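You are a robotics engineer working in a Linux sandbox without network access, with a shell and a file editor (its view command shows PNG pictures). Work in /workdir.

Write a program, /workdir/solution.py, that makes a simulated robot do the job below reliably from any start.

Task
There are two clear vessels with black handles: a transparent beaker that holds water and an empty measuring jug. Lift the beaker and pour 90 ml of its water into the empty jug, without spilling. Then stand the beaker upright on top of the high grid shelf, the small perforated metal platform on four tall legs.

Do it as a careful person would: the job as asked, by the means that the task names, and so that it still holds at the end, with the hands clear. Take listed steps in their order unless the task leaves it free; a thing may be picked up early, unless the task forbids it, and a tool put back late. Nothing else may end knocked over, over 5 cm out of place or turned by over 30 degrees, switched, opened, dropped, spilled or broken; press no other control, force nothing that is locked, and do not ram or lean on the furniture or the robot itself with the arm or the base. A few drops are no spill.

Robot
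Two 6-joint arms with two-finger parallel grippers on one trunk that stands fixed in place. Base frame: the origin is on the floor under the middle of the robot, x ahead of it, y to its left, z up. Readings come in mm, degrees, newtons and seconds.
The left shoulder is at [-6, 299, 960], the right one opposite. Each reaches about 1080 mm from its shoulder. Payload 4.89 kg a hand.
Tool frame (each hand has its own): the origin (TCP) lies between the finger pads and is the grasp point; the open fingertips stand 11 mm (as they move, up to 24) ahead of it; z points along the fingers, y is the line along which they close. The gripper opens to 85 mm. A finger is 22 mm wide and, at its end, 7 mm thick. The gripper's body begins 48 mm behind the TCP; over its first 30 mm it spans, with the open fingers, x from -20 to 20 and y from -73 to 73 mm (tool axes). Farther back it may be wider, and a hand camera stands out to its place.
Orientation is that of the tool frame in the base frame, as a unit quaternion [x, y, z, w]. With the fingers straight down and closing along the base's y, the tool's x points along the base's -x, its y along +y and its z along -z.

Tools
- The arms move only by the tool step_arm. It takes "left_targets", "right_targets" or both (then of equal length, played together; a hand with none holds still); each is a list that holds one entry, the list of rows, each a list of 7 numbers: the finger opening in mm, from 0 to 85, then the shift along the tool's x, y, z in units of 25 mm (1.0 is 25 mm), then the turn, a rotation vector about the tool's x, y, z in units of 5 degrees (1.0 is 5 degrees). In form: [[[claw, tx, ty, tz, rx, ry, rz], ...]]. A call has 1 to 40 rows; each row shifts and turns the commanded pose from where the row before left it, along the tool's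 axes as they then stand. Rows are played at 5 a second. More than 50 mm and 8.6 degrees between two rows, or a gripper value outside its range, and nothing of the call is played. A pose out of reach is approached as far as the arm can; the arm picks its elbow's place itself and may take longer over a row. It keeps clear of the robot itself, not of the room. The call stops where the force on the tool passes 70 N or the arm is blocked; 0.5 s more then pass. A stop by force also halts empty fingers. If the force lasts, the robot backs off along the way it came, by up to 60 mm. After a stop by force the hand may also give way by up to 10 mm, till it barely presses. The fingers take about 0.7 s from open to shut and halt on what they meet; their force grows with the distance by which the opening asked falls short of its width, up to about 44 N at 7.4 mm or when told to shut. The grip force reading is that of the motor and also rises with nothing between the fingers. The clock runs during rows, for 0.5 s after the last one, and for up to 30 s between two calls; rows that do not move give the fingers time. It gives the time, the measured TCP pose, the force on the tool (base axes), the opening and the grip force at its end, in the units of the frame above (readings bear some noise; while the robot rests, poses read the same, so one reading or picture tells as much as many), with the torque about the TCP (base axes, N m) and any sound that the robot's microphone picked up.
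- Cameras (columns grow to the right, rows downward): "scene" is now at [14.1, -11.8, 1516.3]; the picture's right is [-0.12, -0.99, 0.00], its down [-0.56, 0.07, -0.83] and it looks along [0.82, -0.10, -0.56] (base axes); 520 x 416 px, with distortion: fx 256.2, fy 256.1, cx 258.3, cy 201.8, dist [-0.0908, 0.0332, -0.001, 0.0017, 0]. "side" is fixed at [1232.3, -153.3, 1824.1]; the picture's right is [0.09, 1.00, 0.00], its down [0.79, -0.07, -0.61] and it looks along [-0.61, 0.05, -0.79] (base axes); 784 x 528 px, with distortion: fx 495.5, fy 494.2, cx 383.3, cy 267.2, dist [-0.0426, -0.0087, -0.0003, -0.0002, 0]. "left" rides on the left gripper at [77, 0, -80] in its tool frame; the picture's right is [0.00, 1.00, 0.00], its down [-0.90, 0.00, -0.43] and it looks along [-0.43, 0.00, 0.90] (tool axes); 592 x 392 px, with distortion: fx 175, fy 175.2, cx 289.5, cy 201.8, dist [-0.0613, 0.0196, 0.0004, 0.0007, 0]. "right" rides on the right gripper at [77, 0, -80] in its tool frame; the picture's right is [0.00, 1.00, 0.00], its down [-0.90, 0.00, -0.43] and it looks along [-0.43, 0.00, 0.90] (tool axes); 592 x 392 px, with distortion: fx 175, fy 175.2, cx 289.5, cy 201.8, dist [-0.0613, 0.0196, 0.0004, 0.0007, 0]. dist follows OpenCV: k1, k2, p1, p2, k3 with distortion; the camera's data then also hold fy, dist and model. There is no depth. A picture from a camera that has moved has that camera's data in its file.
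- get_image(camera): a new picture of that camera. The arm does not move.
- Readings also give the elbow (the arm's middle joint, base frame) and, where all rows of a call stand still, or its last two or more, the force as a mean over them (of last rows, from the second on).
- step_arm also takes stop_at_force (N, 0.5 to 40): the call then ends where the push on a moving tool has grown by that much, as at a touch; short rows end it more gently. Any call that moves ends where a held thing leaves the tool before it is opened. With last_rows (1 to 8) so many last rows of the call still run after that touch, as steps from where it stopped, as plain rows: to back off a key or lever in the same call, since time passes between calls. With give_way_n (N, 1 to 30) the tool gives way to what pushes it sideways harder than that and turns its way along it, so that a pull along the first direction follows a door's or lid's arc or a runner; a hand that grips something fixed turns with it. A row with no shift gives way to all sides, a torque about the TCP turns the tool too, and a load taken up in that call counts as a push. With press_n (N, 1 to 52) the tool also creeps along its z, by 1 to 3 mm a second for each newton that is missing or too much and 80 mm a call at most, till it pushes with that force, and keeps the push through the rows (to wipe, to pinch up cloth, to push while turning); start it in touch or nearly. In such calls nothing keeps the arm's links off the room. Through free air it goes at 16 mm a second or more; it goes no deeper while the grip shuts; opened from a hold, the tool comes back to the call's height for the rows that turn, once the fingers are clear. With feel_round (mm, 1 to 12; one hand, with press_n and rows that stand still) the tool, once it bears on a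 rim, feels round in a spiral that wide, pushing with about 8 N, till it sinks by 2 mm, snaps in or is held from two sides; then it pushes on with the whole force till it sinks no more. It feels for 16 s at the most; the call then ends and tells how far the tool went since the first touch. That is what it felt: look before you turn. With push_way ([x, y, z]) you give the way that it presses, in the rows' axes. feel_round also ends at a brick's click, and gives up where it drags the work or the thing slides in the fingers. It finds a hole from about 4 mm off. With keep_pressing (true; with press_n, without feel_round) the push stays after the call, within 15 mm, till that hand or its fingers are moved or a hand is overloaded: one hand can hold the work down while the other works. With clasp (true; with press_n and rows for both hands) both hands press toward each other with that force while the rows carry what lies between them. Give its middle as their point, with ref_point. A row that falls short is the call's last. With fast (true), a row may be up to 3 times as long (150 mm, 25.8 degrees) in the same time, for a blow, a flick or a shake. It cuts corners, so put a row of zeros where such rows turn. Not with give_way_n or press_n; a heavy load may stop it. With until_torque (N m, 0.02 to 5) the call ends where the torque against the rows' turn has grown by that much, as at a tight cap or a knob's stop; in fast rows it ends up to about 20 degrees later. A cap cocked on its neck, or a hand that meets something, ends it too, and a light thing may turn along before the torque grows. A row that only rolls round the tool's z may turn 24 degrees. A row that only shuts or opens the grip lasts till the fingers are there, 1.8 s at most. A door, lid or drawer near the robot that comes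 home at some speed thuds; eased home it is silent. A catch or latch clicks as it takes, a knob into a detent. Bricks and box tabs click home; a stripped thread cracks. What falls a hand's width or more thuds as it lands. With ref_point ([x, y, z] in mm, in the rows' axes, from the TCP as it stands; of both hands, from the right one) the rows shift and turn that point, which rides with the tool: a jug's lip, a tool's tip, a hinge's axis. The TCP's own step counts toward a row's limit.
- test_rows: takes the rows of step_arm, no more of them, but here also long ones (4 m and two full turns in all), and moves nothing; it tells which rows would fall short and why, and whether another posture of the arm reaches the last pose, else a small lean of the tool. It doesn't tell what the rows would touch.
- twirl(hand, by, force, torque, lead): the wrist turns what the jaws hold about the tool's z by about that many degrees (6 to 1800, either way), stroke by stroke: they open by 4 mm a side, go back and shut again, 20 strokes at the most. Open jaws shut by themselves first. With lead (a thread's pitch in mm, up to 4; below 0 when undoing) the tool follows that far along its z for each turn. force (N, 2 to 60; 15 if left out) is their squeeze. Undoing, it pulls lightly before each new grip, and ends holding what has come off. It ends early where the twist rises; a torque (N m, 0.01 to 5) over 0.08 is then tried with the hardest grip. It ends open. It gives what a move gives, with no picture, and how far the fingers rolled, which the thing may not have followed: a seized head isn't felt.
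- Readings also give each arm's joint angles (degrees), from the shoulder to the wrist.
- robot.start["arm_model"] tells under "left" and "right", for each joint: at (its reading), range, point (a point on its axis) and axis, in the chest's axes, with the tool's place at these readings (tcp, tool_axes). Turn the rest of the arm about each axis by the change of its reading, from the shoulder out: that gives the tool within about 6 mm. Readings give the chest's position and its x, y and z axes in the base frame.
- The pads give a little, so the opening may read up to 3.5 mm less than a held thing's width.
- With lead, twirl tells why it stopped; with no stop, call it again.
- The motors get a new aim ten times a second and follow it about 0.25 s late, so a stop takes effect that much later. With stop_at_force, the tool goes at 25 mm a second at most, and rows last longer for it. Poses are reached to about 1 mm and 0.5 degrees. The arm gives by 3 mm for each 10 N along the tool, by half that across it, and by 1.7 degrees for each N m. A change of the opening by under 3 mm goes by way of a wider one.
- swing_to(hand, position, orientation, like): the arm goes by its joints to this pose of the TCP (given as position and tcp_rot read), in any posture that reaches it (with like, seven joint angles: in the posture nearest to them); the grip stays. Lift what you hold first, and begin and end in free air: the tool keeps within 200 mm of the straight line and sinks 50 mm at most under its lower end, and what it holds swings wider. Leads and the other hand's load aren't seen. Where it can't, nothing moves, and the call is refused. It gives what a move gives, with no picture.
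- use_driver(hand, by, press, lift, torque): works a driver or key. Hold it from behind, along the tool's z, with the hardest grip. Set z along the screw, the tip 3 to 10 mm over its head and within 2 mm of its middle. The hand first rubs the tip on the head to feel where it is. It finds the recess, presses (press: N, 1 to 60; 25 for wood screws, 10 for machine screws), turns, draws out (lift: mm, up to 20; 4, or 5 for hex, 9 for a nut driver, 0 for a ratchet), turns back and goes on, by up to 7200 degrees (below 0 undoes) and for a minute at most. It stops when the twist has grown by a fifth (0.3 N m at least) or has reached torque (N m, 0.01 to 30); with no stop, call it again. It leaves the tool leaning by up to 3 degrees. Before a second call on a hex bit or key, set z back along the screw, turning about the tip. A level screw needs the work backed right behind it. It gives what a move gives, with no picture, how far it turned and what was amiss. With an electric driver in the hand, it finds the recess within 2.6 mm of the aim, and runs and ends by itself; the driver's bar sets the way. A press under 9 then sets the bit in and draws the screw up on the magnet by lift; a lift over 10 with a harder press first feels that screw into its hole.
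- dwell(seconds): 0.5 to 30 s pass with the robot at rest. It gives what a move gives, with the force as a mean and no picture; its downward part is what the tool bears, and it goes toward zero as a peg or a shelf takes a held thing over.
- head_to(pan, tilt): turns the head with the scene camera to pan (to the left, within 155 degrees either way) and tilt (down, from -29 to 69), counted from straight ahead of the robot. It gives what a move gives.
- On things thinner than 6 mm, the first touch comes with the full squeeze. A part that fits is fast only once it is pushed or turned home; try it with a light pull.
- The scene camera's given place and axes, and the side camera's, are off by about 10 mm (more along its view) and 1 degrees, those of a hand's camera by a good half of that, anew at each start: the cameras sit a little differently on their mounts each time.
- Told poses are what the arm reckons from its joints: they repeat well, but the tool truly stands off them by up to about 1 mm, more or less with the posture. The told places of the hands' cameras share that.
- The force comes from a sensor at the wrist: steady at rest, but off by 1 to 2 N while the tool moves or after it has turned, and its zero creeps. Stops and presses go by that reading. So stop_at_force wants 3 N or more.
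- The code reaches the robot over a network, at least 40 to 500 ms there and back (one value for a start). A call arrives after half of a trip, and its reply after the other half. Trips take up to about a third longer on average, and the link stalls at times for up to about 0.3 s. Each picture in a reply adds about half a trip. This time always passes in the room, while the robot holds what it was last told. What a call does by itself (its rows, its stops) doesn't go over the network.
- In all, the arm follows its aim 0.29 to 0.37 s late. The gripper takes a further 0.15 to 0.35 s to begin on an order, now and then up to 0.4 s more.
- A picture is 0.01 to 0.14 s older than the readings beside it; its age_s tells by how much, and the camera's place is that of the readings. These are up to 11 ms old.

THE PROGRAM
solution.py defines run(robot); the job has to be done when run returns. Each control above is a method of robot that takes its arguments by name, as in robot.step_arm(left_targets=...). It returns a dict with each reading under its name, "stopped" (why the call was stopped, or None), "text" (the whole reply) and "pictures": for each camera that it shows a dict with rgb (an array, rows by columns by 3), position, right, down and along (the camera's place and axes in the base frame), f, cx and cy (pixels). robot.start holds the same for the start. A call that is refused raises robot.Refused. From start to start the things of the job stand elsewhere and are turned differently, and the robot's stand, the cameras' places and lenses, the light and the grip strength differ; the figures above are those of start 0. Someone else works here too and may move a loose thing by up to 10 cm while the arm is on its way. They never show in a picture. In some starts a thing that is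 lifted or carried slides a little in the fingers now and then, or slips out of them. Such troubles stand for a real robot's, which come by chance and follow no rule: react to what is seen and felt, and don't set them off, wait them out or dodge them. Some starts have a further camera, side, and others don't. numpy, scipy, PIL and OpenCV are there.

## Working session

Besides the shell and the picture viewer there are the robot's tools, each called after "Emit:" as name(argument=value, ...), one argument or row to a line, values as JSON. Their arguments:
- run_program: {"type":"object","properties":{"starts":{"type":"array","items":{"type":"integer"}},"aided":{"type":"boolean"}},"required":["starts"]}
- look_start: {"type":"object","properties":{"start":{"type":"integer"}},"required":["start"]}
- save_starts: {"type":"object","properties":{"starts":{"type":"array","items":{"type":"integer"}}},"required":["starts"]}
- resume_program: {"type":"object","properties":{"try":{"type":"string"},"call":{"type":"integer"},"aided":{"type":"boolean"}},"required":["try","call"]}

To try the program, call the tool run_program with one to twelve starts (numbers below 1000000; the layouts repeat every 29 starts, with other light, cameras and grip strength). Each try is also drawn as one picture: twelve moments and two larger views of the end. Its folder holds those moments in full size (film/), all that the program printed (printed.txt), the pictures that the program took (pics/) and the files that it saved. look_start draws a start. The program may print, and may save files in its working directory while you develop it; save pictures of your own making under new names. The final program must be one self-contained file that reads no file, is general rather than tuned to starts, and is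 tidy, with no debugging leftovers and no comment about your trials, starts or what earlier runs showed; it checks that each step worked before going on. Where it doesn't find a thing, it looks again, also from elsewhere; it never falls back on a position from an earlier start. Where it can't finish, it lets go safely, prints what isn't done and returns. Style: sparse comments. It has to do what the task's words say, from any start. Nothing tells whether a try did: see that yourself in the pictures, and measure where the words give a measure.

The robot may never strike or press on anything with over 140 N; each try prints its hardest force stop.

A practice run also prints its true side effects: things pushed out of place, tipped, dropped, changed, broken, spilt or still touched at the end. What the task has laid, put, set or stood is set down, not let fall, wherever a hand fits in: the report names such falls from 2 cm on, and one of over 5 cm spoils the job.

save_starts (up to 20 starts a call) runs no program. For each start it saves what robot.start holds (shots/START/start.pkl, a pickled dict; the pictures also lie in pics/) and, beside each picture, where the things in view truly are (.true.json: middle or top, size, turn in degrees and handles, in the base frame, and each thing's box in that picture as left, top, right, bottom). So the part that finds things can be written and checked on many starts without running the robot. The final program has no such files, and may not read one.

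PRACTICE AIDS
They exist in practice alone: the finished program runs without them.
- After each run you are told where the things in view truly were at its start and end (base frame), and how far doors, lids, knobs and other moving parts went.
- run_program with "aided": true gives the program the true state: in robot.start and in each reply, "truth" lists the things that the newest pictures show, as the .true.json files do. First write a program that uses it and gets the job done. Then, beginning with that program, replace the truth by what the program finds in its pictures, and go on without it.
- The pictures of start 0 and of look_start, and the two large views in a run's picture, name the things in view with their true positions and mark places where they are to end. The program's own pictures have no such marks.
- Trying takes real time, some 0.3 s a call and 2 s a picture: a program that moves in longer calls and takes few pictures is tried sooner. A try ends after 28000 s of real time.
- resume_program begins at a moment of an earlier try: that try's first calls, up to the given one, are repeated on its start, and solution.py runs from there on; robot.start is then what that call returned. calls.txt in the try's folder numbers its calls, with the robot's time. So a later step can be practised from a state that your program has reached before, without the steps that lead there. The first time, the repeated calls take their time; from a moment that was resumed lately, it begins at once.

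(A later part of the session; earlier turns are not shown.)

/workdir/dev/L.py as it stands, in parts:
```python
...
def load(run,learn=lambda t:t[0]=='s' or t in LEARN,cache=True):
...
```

```bash
cd /workdir && tr -d '\t' < runs/007_start3/printed.txt | cut -c1-220; tail -12 runs/007_start3/calls.txt | cut -c1-300; ls runs/007_start3/film; cd dev; python3 - <<'E'
from L import *
for tag,cam,r,st in pickle.load(open('/workdir/runs/007_start3/log.pkl','rb'))[-28:]:
    if cam=='left': print(tag,st['t'],st['left_joint angles'],st['left_position'],st['left_elbow'],st['right_position'])
E
```

```text
0s #0 __init__[, <<run_path>.run.<locals>.Spy object at 0x7f53a5fb9940>] -> None
20s #12 calibrate[] -> None[-5.   5.9  4.5  0.6  0.1  0.3  0.6  0.4  2.  -0.9  0.3 -1. ]
20s #12 find_shelf[12v, [ 775.     0.  1069.2], [375, 700, 100]] -> <[ 631.6 -352.1 1044. ] yaw 0.1 lean 0.0>
26s #12 find_vessels[12v, [775.    0.  949.2], [375, 700, 110], 0.01] -> [<[749.1 274.3 861.3] yaw 179.3 lean 0.0>, <[ 939.6 -143.5  890.6] yaw -112.1 lean 0.0>]
43s #16 calibrate[] -> None[-5.   6.1  5.4  0.7  0.   0.3  1.1  0.   2.9 -0.9  0.3 -1. ]
43s #16 find_vessels[4v, [791.8 273.8 926.3], [200, 200, 90], 0.10] -> []
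43s #16 look_closely[, left, [791.8 273.8 861.3], -21.30] -> [None, 4v]
56s #20 calibrate[] -> None[-5.   5.3  5.8  0.6  0.   0.3  1.  -0.4  2.8 -1.   0.3 -1. ]
56s #20 find_vessels[4v, [791.8 273.8 926.3], [200, 200, 90], 0.10] -> [<[749.3 274.4 860.2] yaw 179.2 lean 0.0>]
56s #20 look_closely[, left, [791.8 273.8 861.3], -51.30] -> [<[749.3 274.4 860.1] yaw 179.2 lean 0.0>, 4v] ERR [-0.7  0.3  0.1] yaw 180.0 tilt 0
56s #20 wetness[4v, <[749.3 274.4 860.1] yaw 179.2 lean 0.0>] -> [0.12, 258.23]
72s #24 calibrate[] -> None[-4.7  5.2  5.7  0.6  0.   0.3  1.  -1.3  3.5 -1.   0.3 -1. ]
72s #24 find_vessels[4v, [ 955.8 -103.9  955.6], [200, 200, 90], 0.10] -> [<[ 937.8 -142.3  890.6] yaw -113.6 lean 0.0>]
72s #24 look_closely[, left, [ 955.8 -103.9  890.6], -40.33] -> [<[ 937.9 -142.3  890.5] yaw -113.5 lean 0.0>, 4v] ERR [-0.3 -0.3 -0.5] yaw -113.0 tilt 0
72s #24 wetness[4v, <[ 937.9 -142.3  890.5] yaw -113.5 lean 0.0>] -> [0.84, 148.34]
78s #25 support[approach] -> 0.29
82s #26 support[approach] -> 0.31
84s #27 support[approach] -> 0.31
89s #27 approach[, <[-87.2  -3.3  68.3] yaw -117.0 lean 132.0>] -> True
94s #28 find_held[] -> [<[ 919.2 -123.3  931.9] yaw -118.9 lean 10.2>, 0.12] ERR [ 0.1 -0.5  0.8] yaw -117.0 tilt 10 inhand [12.6  0.8 11.1] moved [28.94, 11.24] w 17.6
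102s #29 find_held[] -> [<[ 878.4 -101.7 1037.9] yaw -112.0 lean 3.0>, 0.13] ERR [-0.1  0.4  0.1] yaw -110.0 tilt 3 inhand [14.3  1.  11.5] moved [3.56, 3.84] w 17.6
112s #30 find_held[] -> [<[ 807.9  438.6 1047.4] yaw -109.4 lean 2.6>, 0.11] ERR [-0.8 -0.2 -0.3] yaw -108.0 tilt 2 inhand [14.1  0.1 10.6] moved [3.06, 2.86] w 17.2
120s #30 follow[[[2.58, 0.43]], [-0.60, -0.40, -3.00]] -> None
127s #34 calibrate[] -> None[-4.6  5.1  5.9  0.6 -0.   0.3  1.8 -1.2  4.2 -1.   0.2 -1. ]
127s #34 find_vessels[4v, [749.3 274.4 925.1], [200, 200, 90], 0.10] -> [<[749.1 275.1 860. ] yaw 179.0 lean 0.0>]
127s #34 look_closely[, right, [749.3 274.4 860.1], 55.21] -> [<[749.1 275.  860.1] yaw 179.0 lean 0.0>, 4v] ERR [-0.9  0.8  0.1] yaw 180.0 tilt 0
134s #35 support[set_up] -> 0.19
134s #35 set_up[, 0] -> [-110.46, 0.19]
138s #36 find_held[] -> [<[776.7 355.6 998.7] yaw -110.3 lean 2.2>, 0.13] ERR [-0.5 -0.5  0.8] yaw -109.0 tilt 2 inhand [14.7  0.4 10.8] moved [2.64, 2.09] w 17.2
138s #37 support[pour_doses] -> 0.20
138s #37 reckon[, peak 0.23 472.0ml, None, False] -> None poured 0.0 at_most 238.3
143s #38 find_held[] -> [<[ 793.   391.1 1003.9] yaw -110.3 lean 25.6>, 0.15] ERR [-0.6 -1.  -0.3] yaw -109.0 tilt 25 inhand [14.6  0.4 11.4] moved [0.75, 0.11] w 17.2
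143s #39 support[pour_doses] -> 0.19
143s #39 reckon[, peak 0.19 472.0ml, None, False] -> None poured 0.0 at_most 238.3
148s #40 find_held[] -> [<[797.  403.3 996.9] yaw -110.6 lean 39.0>, 0.08] ERR [-0.7 -0.4  0.2] yaw -109.0 tilt 38 inhand [14.1  0.5 11.5] moved [0.48, 0.48] w 17.2
148s #41 support[pour_doses] -> 0.19
148s #41 reckon[, peak 0.20 473.6ml, None, False] -> None poured 0.0 at_most 238.3
160s #42 find_held[] -> [<[796.1 409.  997.6] yaw -111.2 lean 44.1>, 0.10] ERR [-1.2 -0.5  0.5] yaw -109.0 tilt 44 inhand [14.9  0.4 11.9] moved [3.35, 2.51] w 17.6
160s #43 support[pour_doses] -> 0.20
160s #43 reckon[, peak 0.20 472.0ml, 192.59, True] -> None poured 0.0 at_most 238.3
163s #44 find_held[] -> [<[797.6 402.4 995.3] yaw -109.8 lean 38.6>, 0.08] ERR [-0.4 -0.8 -0.2] yaw -108.0 tilt 38 inhand [14.9  0.1 11.9] moved [0.88, 0.58] w 17.6
163s #45 support[pour_doses] -> 0.19
163s #45 reckon[, peak 0.21 473.6ml, None, False] -> None poured 0.0 at_most 238.3
175s #46 find_held[] -> [<[796.7 411.  996.4] yaw -109.7 lean 44.6>, 0.09] ERR [-0.9 -1.1 -0. ] yaw -108.0 tilt 44 inhand [17.4  0.2 12.7] moved [6.40, 3.89] w 17.6
175s #47 support[pour_doses] -> 0.20
175s #47 reckon[, peak 0.22 473.6ml, 194.22, True] -> None poured 0.0 at_most 238.3
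178s #48 find_held[] -> [<[796.4 403.3 995.8] yaw -110.6 lean 38.8>, 0.09] ERR [-0.  -1.4  0.2] yaw -109.0 tilt 38 inhand [17.1  0.4 12.9] moved [0.34, 0.28] w 17.6
178s #49 support[pour_doses] -> 0.19
178s #49 reckon[, peak 0.20 473.6ml, None, False] -> None poured 0.0 at_most 238.3
191s #50 find_held[] -> [<[797.3 406.  998.6] yaw -110.7 lean 42.9>, 0.08] ERR [-0.4 -0.9  0.1] yaw -109.0 tilt 42 inhand [17.2  0.7 13. ] moved [0.51, 0.48] w 17.6
191s #51 support[pour_doses] -> 0.20
191s #51 reckon[, peak 0.21 473.6ml, 195.89, False] -> None poured 0.0 at_most 195.9
202s #52 find_held[] -> [<[ 799.3  407.7 1002. ] yaw -110.3 lean 47.0>, 0.09] ERR [-0.  -1.2 -0.8] yaw -108.0 tilt 47 inhand [17.1  0.6 13.2] moved [0.68, 0.08] w 17.6
202s #53 support[pour_doses] -> 0.19
202s #53 reckon[, peak 0.22 472.0ml, 153.85, False] -> None poured 0.0 at_most 153.8
214s #54 find_held[] -> [<[ 799.3  409.  1006.4] yaw -109.8 lean 51.7>, 0.09] ERR [-1.  -1.6 -0.1] yaw -108.0 tilt 51 inhand [16.9  0.3 12.4] moved [0.57, 0.29] w 17.6
214s #55 support[pour_doses] -> 0.20
214s #55 reckon[, peak 0.69 37.0ml, 112.30, False] -> None poured 37.0 at_most 112.3
227s #56 find_held[] -> [<[ 800.8  413.  1007.7] yaw -111.2 lean 56.8>, 0.09] ERR [-0.8 -1.4 -1.2] yaw -109.0 tilt 56 inhand [19.3  0.1 16.4] moved [4.03, 1.59] w 17.6
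227s #57 support[pour_doses] -> 0.20
227s #57 reckon[, peak 0.73 80.2ml, 72.22, True] -> None poured 80.2 at_most 69.1
230s #58 find_held[] -> [<[ 798.5  409.6 1011. ] yaw -110.6 lean 56.0>, 0.09] ERR [-1.  -0.9 -0.3] yaw -108.0 tilt 56 inhand [19.5  0.6 16.2] moved [0.49, 0.17] w 17.6
230s #59 support[pour_doses] -> 0.19
230s #59 reckon[, peak 0.73 80.2ml, None, False] -> None poured 80.2 at_most 69.1
241s #60 find_held[] -> [<[ 798.5  410.5 1012.6] yaw -110.5 lean 57.8>, 0.08] ERR [-0.4 -0.2  0. ] yaw -108.0 tilt 57 inhand [19.8  0.3 16.1] moved [0.37, 0.19] w 17.6
241s #61 support[pour_doses] -> 0.19
241s #61 reckon[, peak 0.74 88.2ml, 62.02, False] -> None poured 88.2 at_most 62.0
250s #61 follow[[[94.66, 5.22]], [5.70, -11.30, 6.80]] -> stopped in row 6 (left hand): the force on the tool passed i
Stopped: stopped in row 6 (left hand): the force on the tool passed i
253s #61 follow[[[3.18, 0.76]], [-0.10, -0.60, -1.90]] -> None
261s #62 find_held[] -> [<[ 784.5  364.8 1012.7] yaw -107.2 lean 4.2>, 0.11] ERR [ 0.2 -0.3 -0.1] yaw -105.0 tilt 4 inhand [22.6  0.8 17.5] moved [7.12, 4.20] w 17.6
Stopped: there is no free way for the left arm
The jug holds about 88 ml.
Not done: standing the beaker on the shelf.

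88.18753826030547 True False
123 233.8 s step_arm
124 237.4 s dwell
125 239.5 s step_arm
126 241.0 s dwell
127 241.1 s get_image
128 242.6 s get_image
129 248.2 s step_arm
130 250.0 s step_arm
131 251.6 s dwell
132 253.4 s step_arm
133 260.7 s step_arm
134 260.8 s get_image
00_0s.png
01_20s.png
02_36s.png
03_56s.png
04_78s.png
05_99s.png
06_120s.png
07_143s.png
08_171s.png
09_201s.png
10_225s.png
11_261s.png
35_check_hold 138.2 [-28.7, 25.2, 0.0, 95.8, 149.0, 30.0, -57.7] [805.9, 436.4, 1082.6] [221.9, 501.1, 1344.9] [701.0, 205.4, 1018.7]
37_check_hold 143.0 [-25.4, 19.7, 0.0, 97.2, 156.4, 44.2, -68.2] [803.8, 432.7, 1116.4] [192.0, 475.1, 1360.0] [701.0, 205.4, 1018.8]
39_check_hold 147.5 [-22.2, 17.8, 0.0, 100.1, 163.1, 53.1, -73.4] [798.7, 419.8, 1116.0] [183.0, 461.7, 1365.0] [701.0, 205.4, 1018.8]
41_check_hold 159.7 [-20.9, 17.0, 0.0, 100.8, 164.7, 56.3, -75.3] [796.7, 414.0, 1118.5] [179.0, 457.8, 1366.0] [701.0, 205.4, 1018.7]
43_check_hold 163.3 [-23.0, 18.2, 0.0, 100.9, 165.3, 50.4, -72.9] [797.8, 420.3, 1115.2] [185.1, 466.0, 1364.0] [701.0, 205.5, 1018.7]
45_check_hold 175.1 [-21.9, 17.5, 0.0, 101.6, 166.9, 53.1, -74.9] [795.8, 414.6, 1119.5] [181.0, 461.0, 1364.9] [701.0, 205.4, 1018.7]
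47_check_hold 178.4 [-24.3, 18.8, 0.0, 101.2, 166.2, 45.8, -73.9] [796.3, 419.7, 1117.6] [188.0, 470.1, 1362.0] [701.0, 205.5, 1018.7]
49_check_hold 190.7 [-23.3, 18.0, 0.0, 101.9, 167.6, 48.3, -75.9] [793.9, 414.3, 1121.1] [183.0, 465.0, 1364.0] [701.0, 205.4, 1018.7]
51_check_hold 202.3 [-22.1, 17.2, 0.0, 102.6, 169.1, 51.1, -77.7] [791.8, 408.2, 1124.7] [179.0, 461.0, 1366.0] [701.0, 205.5, 1018.7]
53_check_hold 214.4 [-20.4, 16.2, 0.0, 103.4, 170.8, 55.0, -79.5] [789.2, 400.1, 1128.3] [174.0, 454.9, 1368.1] [701.0, 205.5, 1018.7]
55_check_hold 226.7 [-19.0, 15.4, 0.0, 104.3, 172.5, 57.9, -82.0] [785.9, 392.5, 1131.4] [168.9, 450.0, 1370.0] [701.0, 205.6, 1018.7]
57_check_hold 229.7 [-19.6, 15.0, 0.0, 104.9, 173.2, 56.1, -82.0] [781.9, 391.1, 1134.5] [166.1, 449.9, 1370.1] [701.0, 205.6, 1018.7]
59_check_hold 241.0 [-18.9, 14.7, 0.0, 105.2, 173.6, 57.5, -82.9] [780.7, 388.1, 1135.6] [164.0, 448.0, 1371.1] [701.0, 205.6, 1018.7]
61_check_hold 260.7 [-30.9, 28.2, 0.0, 97.9, 170.7, 22.9, -42.7] [805.2, 450.2, 1106.5] [235.9, 517.1, 1334.0] [494.7, -526.6, 1310.2]
```

View /workdir/runs/007_start3/film.png

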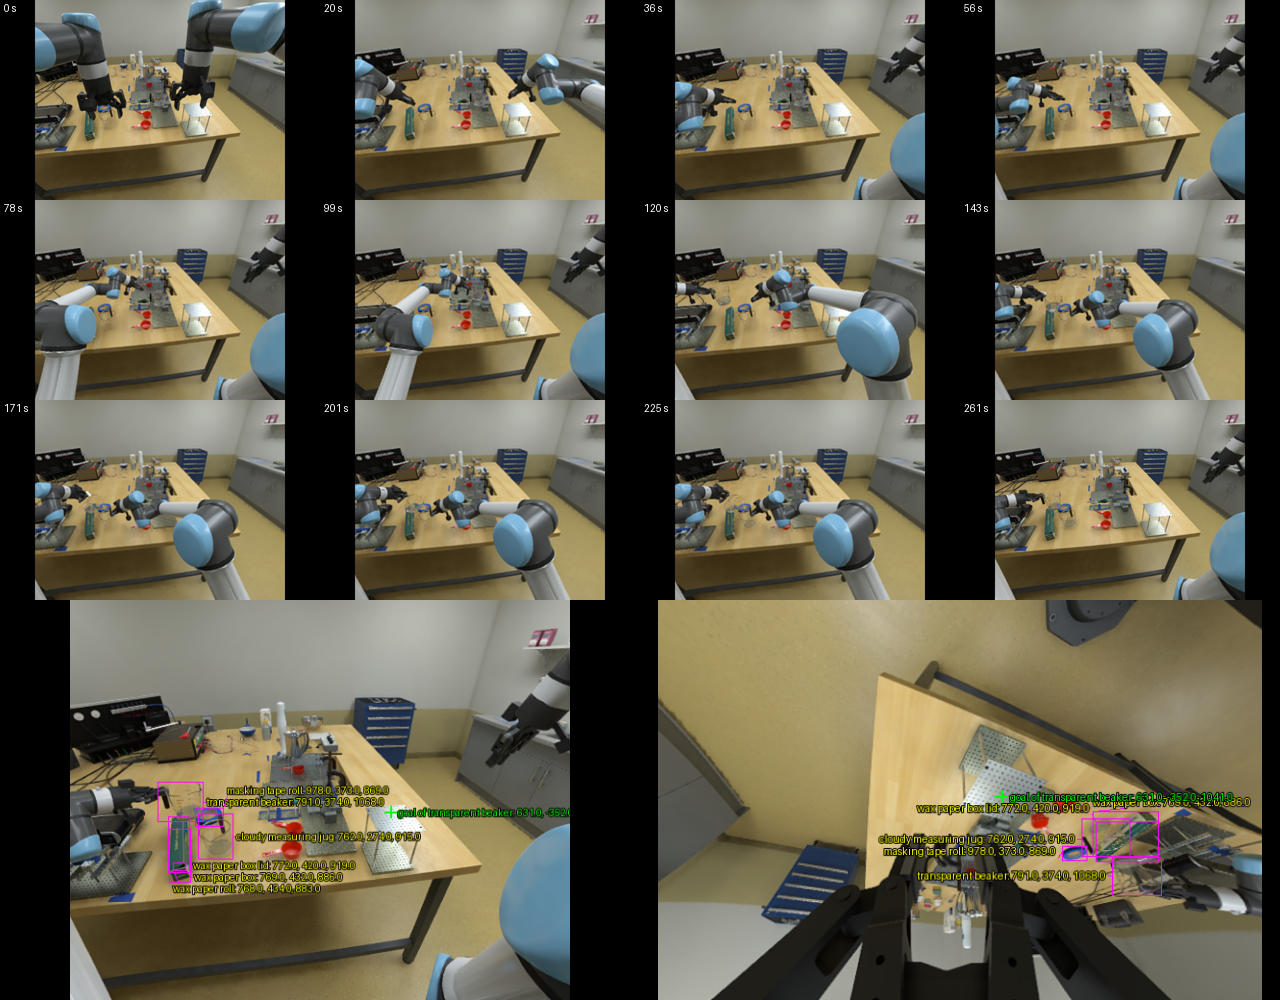

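```bash
cd /workdir && cat src/a_head.py && cat src/c_arm.py
```

```text
"""Pour 90 ml from the beaker into the jug, then stand the beaker on the high grid shelf.

One hand holds the beaker by its handle and pours in doses; the other hand's camera reads the jug.
Lengths are mm, angles degrees, volumes ml. A pose is (position, axes as columns).
"""
from functools import cached_property
from itertools import islice, product

import cv2
import numpy as np
from scipy import ndimage
from scipy.spatial.transform import Rotation

WANTED_ML = 90.0
HANDS = HOLDER, WATCHER = "left", "right"
X, Y, UP = np.eye(3)

# Both vessels, in their own frame: origin under the middle of the base, x toward the spout.
HEIGHT, FLOOR = 110.0, 2.15
RIM_RADIUS, RIM_Z = 55.0, 108.3
LIP = np.array([72.0, 0.0, HEIGHT])
WEIR_X, WEIR_Z = 57.0, 100.0
HANDLE_X, HANDLE_RADIUS, HANDLE_LOW, HANDLE_HIGH = -85.5, 9.0, 20.0, 104.0
HANDLE = np.array([HANDLE_X, 0.0, 65.0])
LEVELS = np.arange(FLOOR, 80, 0.2)
MENISCUS = 0.9
# The strokes of the two red scales: bearings, heights.
PRINT = [(-97, (12, 91)), ((-97, -69), 20.4), ((-97, -69), 36.8), ((-134, -97), 44.6), ((-97, -69), 51.9),
         ((-97, -69), 65.8), ((-134, -69), 78.7), ((-97, -58), 90.9),
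         (83, (24, 90)), ((83, 106), 23.5), ((50, 118), 42.5), ((83, 112), 59.6), ((47, 123), 75.3), ((83, 112), 89.8)]

SHELF_HALF = 76.0
CAMERA, CAMERA_LEAN = np.array([77.0, 0.0, -80.0]), 25.6
OPENING = 34.0
CLOSE_PITCH = 14.0
# Place, heading, pitch and roll of the left camera; the right one mirrors it.
SURVEY = [((480, 200, 1300), 0, 45, 0), ((540, 180, 1220), 0, 35, 35), ((690, 200, 1310), -10, 55, 0),
          ((740, 300, 1240), -50, 40, 0), ((600, 380, 1240), -25, 38, -35), ((500, 340, 1200), -20, 30, 10)]
WATCHER_REST = (400, -560, 1360), 20, 45


class Trouble(Exception):
    """A step failed."""


class Dropped(Trouble):
    """The beaker has left the fingers."""


# ---------------------------------------------------------------- geometry

def unit(v):
    v = np.asarray(v, float)
    return v / (np.linalg.norm(v, axis=-1, keepdims=True) + 1e-12)


def turn(axis, degrees):
    x, y, z = axis
    k = np.array([[0, -z, y], [z, 0, -x], [-y, x, 0]])
    a = np.radians(degrees)
    return np.eye(3) + np.sin(a) * k + (1 - np.cos(a)) * k @ k


def rotation(vector):
    return Rotation.from_rotvec(vector, degrees=True).as_matrix()


def rotation_vector(axes):
    return Rotation.from_matrix(axes).as_rotvec(degrees=True)


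def bearing(v):
    return np.degrees(np.arctan2(v[1], v[0]))


def wrap(degrees):
    return (degrees + 180) % 360 - 180


def chain(a, b):
    return a[0] + a[1] @ b[0], a[1] @ b[1]


def inverse(pose):
    return -pose[1].T @ pose[0], pose[1].T


def placed(pose, points):
    return pose[0] + np.asarray(points) @ pose[1].T


def shifted(pose, by):
    return pose[0] + by, pose[1]


def backed(pose, distance):
    return shifted(pose, -distance * pose[1][:, 2])


def apart(a, b):
    return np.linalg.norm(a[0] - b[0]), np.linalg.norm(rotation_vector(a[1].T @ b[1]))


def eased(count):
    u = np.arange(1, count + 1) / count
    return u * u * (3 - 2 * u)


def between(a, b, shares):
    twist = rotation_vector(a[1].T @ b[1])
    return [(a[0] + u * (b[0] - a[0]), a[1] @ rotation(u * twist)) for u in shares]


def tool_axes(heading, pitch, roll=0.0):
    """Fingers along heading and pitched down, with the camera on the under side."""
    return turn(UP, heading) @ turn(Y, 90 + pitch) @ turn(UP, roll)


def camera_at(eye, heading, pitch, roll=0.0):
    axes = tool_axes(heading, pitch + CAMERA_LEAN, roll)
    return np.asarray(eye, float) - axes @ CAMERA, axes


def around(radius, degrees, z):
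    a = np.radians(degrees)
    return np.stack(np.broadcast_arrays(radius * np.cos(a), radius * np.sin(a), z), -1)


def inner_radius(z):
    return 40.3 + 0.129 * z


def outer_radius(z):
    return inner_radius(z) + 2.0


def volume_at(level):
    return np.pi / 387 * (inner_radius(level) ** 3 - inner_radius(FLOOR) ** 3)


def level_of(volume):
    levels = np.linspace(FLOOR, HEIGHT, 200)
    return np.interp(volume, volume_at(levels), levels)


def volume_kept(tilt):
    """The most that a vessel keeps when it is tilted toward its spout."""
    z = np.arange(FLOOR + 0.25, HEIGHT, 0.5)
    chord = np.clip((WEIR_X + (z - WEIR_Z) / np.tan(np.radians(tilt))) / inner_radius(z), -1, 1)
    return (inner_radius(z) ** 2 * (np.arccos(chord) - chord * np.sqrt(1 - chord ** 2))).sum() * 0.5 / 1000


def tilt_keeping(volume):
    tilts = np.arange(80, 5, -0.5)
    return np.interp(volume, [volume_kept(tilt) for tilt in tilts], tilts)


def tilt_of(pose):
    return np.degrees(np.arctan2(-pose[1][2, 0], pose[1][2, 2]))


def lean_of(pose):
    return np.degrees(np.arccos(min(1, pose[1][2, 2])))


def pouring_pose(jug, heading, tilt):
    """The beaker with its lip over the jug's mouth and its body 30 mm clear of the jug."""
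    axes = turn(UP, heading) @ turn(Y, tilt)
    pose = jug[0] + around(-12, heading, HEIGHT) - axes @ LIP, axes
    z = np.linspace(0, HEIGHT, 23)[:, None]
    wall = placed(pose, around(outer_radius(z), np.arange(-90, 91, 15), z)).reshape(-1, 3)
    aside = np.min([np.linalg.norm(wall[:, :2] - post[:2], axis=1) - post[3] for post in vessel_posts(jug)], axis=0)
    return shifted(pose, (jug[0][2] + HEIGHT + 30 - wall[:, 2] - np.maximum(aside - 15, 0)).max() * UP)


# ---------------------------------------------------------------- arms

class Linkage:
    """Kinematics and rough bulk of one arm."""

    JOINTS = [0, 1, 3, 4, 5, 6]
    HAND = np.array([[77, 0, -85, 28], [-45, 0, -85, 28], [0, 45, -55, 30], [0, -45, -55, 30],
                     [0, 35, -22, 18], [0, -35, -22, 18], [0, 15, 8, 16], [0, -15, 8, 16]], float)

    def __init__(self, start, hand):
        model = start["arm_model"][hand]
        chest = np.array(start["chest position"], float)
        self.home = np.array(model["at"], float)[self.JOINTS]
        self.low, self.high = (np.array(model["range"], float)[self.JOINTS] + [5, -5]).T
        self.points = np.array(model["point"], float)[self.JOINTS] + chest
        self.axes = unit(np.array(model["axis"], float)[self.JOINTS])
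        self.tool = np.array(model["tcp"]) + chest, Rotation.from_quat(start[hand + "_tcp_rot"]).as_matrix()

    def forward(self, angles):
        frame, points, axes = (np.zeros(3), np.eye(3)), [], []
        for point, axis, change in zip(self.points, self.axes, angles - self.home):
            points.append(placed(frame, point))
            axes.append(frame[1] @ axis)
            step = turn(axis, change)
            frame = chain(frame, (point - step @ point, step))
        return chain(frame, self.tool), np.array(points), np.array(axes)

    def solve(self, pose, near=None):
        """Joint angles for a tool pose, or None if it is out of reach or the wrist would fold."""
        angles = np.array(self.home if near is None else near, float)
        for _ in range(40):
            (position, tool), points, axes = self.forward(angles)
            error = np.r_[pose[0] - position, 3.5 * rotation_vector(pose[1] @ tool.T)]
            if np.linalg.norm(error) < 0.3:
                return angles if abs(angles[4] - 90) < 70 else None
            jac = np.vstack([np.radians(np.cross(axes, position - points).T), 3.5 * axes.T])
            step = np.linalg.solve(jac.T @ jac + 0.005 * np.eye(6), jac.T @ error)
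            angles = np.clip(angles + step * min(1, 20 / np.abs(step).max()), self.low, self.high)
        return None

    def balls(self, angles):
        """Spheres (x, y, z, radius) that cover the links and the hand."""
        tool, (base, shoulder, elbow, wrist1, wrist2, _), _ = self.forward(angles)
        wrist3 = placed(tool, -242 * UP)
        across, over = unit(wrist2 - wrist1), unit(wrist3 - wrist2)
        links = [(shoulder, elbow + shoulder - base, 62), (elbow, elbow + shoulder - base, 65),
                 (elbow, wrist1, 50), (wrist1 - 25 * across, wrist2, 48), (wrist2 - 25 * over, wrist3, 48),
                 (placed(tool, -265 * UP), placed(tool, -100 * UP), 46)]
        balls = [np.r_[p, radius] for a, b, radius in links
                 for p in np.linspace(a, b, 2 + int(np.linalg.norm(a - b) / 35))]
        return np.vstack([balls, np.c_[placed(tool, self.HAND[:, :3]), self.HAND[:, 3]]])


def gap_to_posts(balls, posts):
    """Least distance from spheres to upright cylinders (x, y, top, radius)."""
    posts = np.asarray(posts, float)[:, None]
    aside = np.linalg.norm(balls[:, :2] - posts[..., :2], axis=-1) - posts[..., 3]
    return (np.hypot(np.maximum(aside, 0), np.maximum(balls[:, 2] - posts[..., 2], 0)) - balls[:, 3]).min()


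def gap_to_balls(a, b):
    return (np.linalg.norm(a[:, None, :3] - b[:, :3], axis=-1) - a[:, None, 3] - b[:, 3]).min()


def vessel_posts(pose):
    return [np.r_[placed(pose, [x, 0, HEIGHT]), radius] for x, radius in ((0, 57), (55, 18), (-78, 20))]


def vessel_balls(pose):
    return np.c_[placed(pose, [[0, 0, 20], [0, 0, 60], [0, 0, 95], [58, 0, 103]]), [48, 52, 60, 18]]


class Arms:
    """Moves the two hands and keeps the newest readings."""

    def __init__(self, robot):
        self.robot = robot
        self.reading = robot.start
        self.opening = dict.fromkeys(HANDS, OPENING)
        self.linkage = {hand: Linkage(robot.start, hand) for hand in HANDS}

    def pose(self, hand):
        axes = Rotation.from_quat(self.reading[hand + "_tcp_rot"]).as_matrix()
        return np.array(self.reading[hand + "_position"], float), axes

    def angles(self, hand):
        return np.array(self.reading[hand + "_joint angles"], float)[Linkage.JOINTS]

    def width(self, hand):
        return self.reading[hand + "_width"]

    def follow(self, paths, **options):
        """Plays one pose a row and comes to rest; returns why it was stopped, if it was."""
        rows = {}
        for hand, path in paths.items():
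            path = [self.pose(hand)] + path + path[-1:] * 2
            steps = [chain(inverse(a), b) for a, b in zip(path, path[1:])]
            rows[hand] = [np.r_[self.opening[hand], shift / 25, rotation_vector(axes) / 5].tolist()
                          for shift, axes in steps]
        for first in range(0, max(map(len, rows.values())), 40):
            targets = {hand + "_targets": [part[first:first + 40]] for hand, part in rows.items()}
            self.reading = self.robot.step_arm(**targets, **options)
            if self.reading["stopped"]:
                return self.reading["stopped"]
        return None

    def straight(self, goals, mm=40.0, degrees=7.0):
        """Eased straight paths of equal length, with at most so much a row."""
        spans = np.array([apart(self.pose(hand), goal) for hand, goal in goals.items()])
        shares = eased(max(2, int(np.ceil(1.5 * (spans / [mm, degrees]).max()))))
        return {hand: between(self.pose(hand), goal, shares) for hand, goal in goals.items()}

    def grip(self, hand, opening):
        self.opening[hand] = float(opening)
        self.reading = self.robot.step_arm(**{hand + "_targets": [[[float(opening)] + [0.0] * 6] * 4]})

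    def wait(self, seconds):
        self.reading = self.robot.dwell(seconds=seconds)
```

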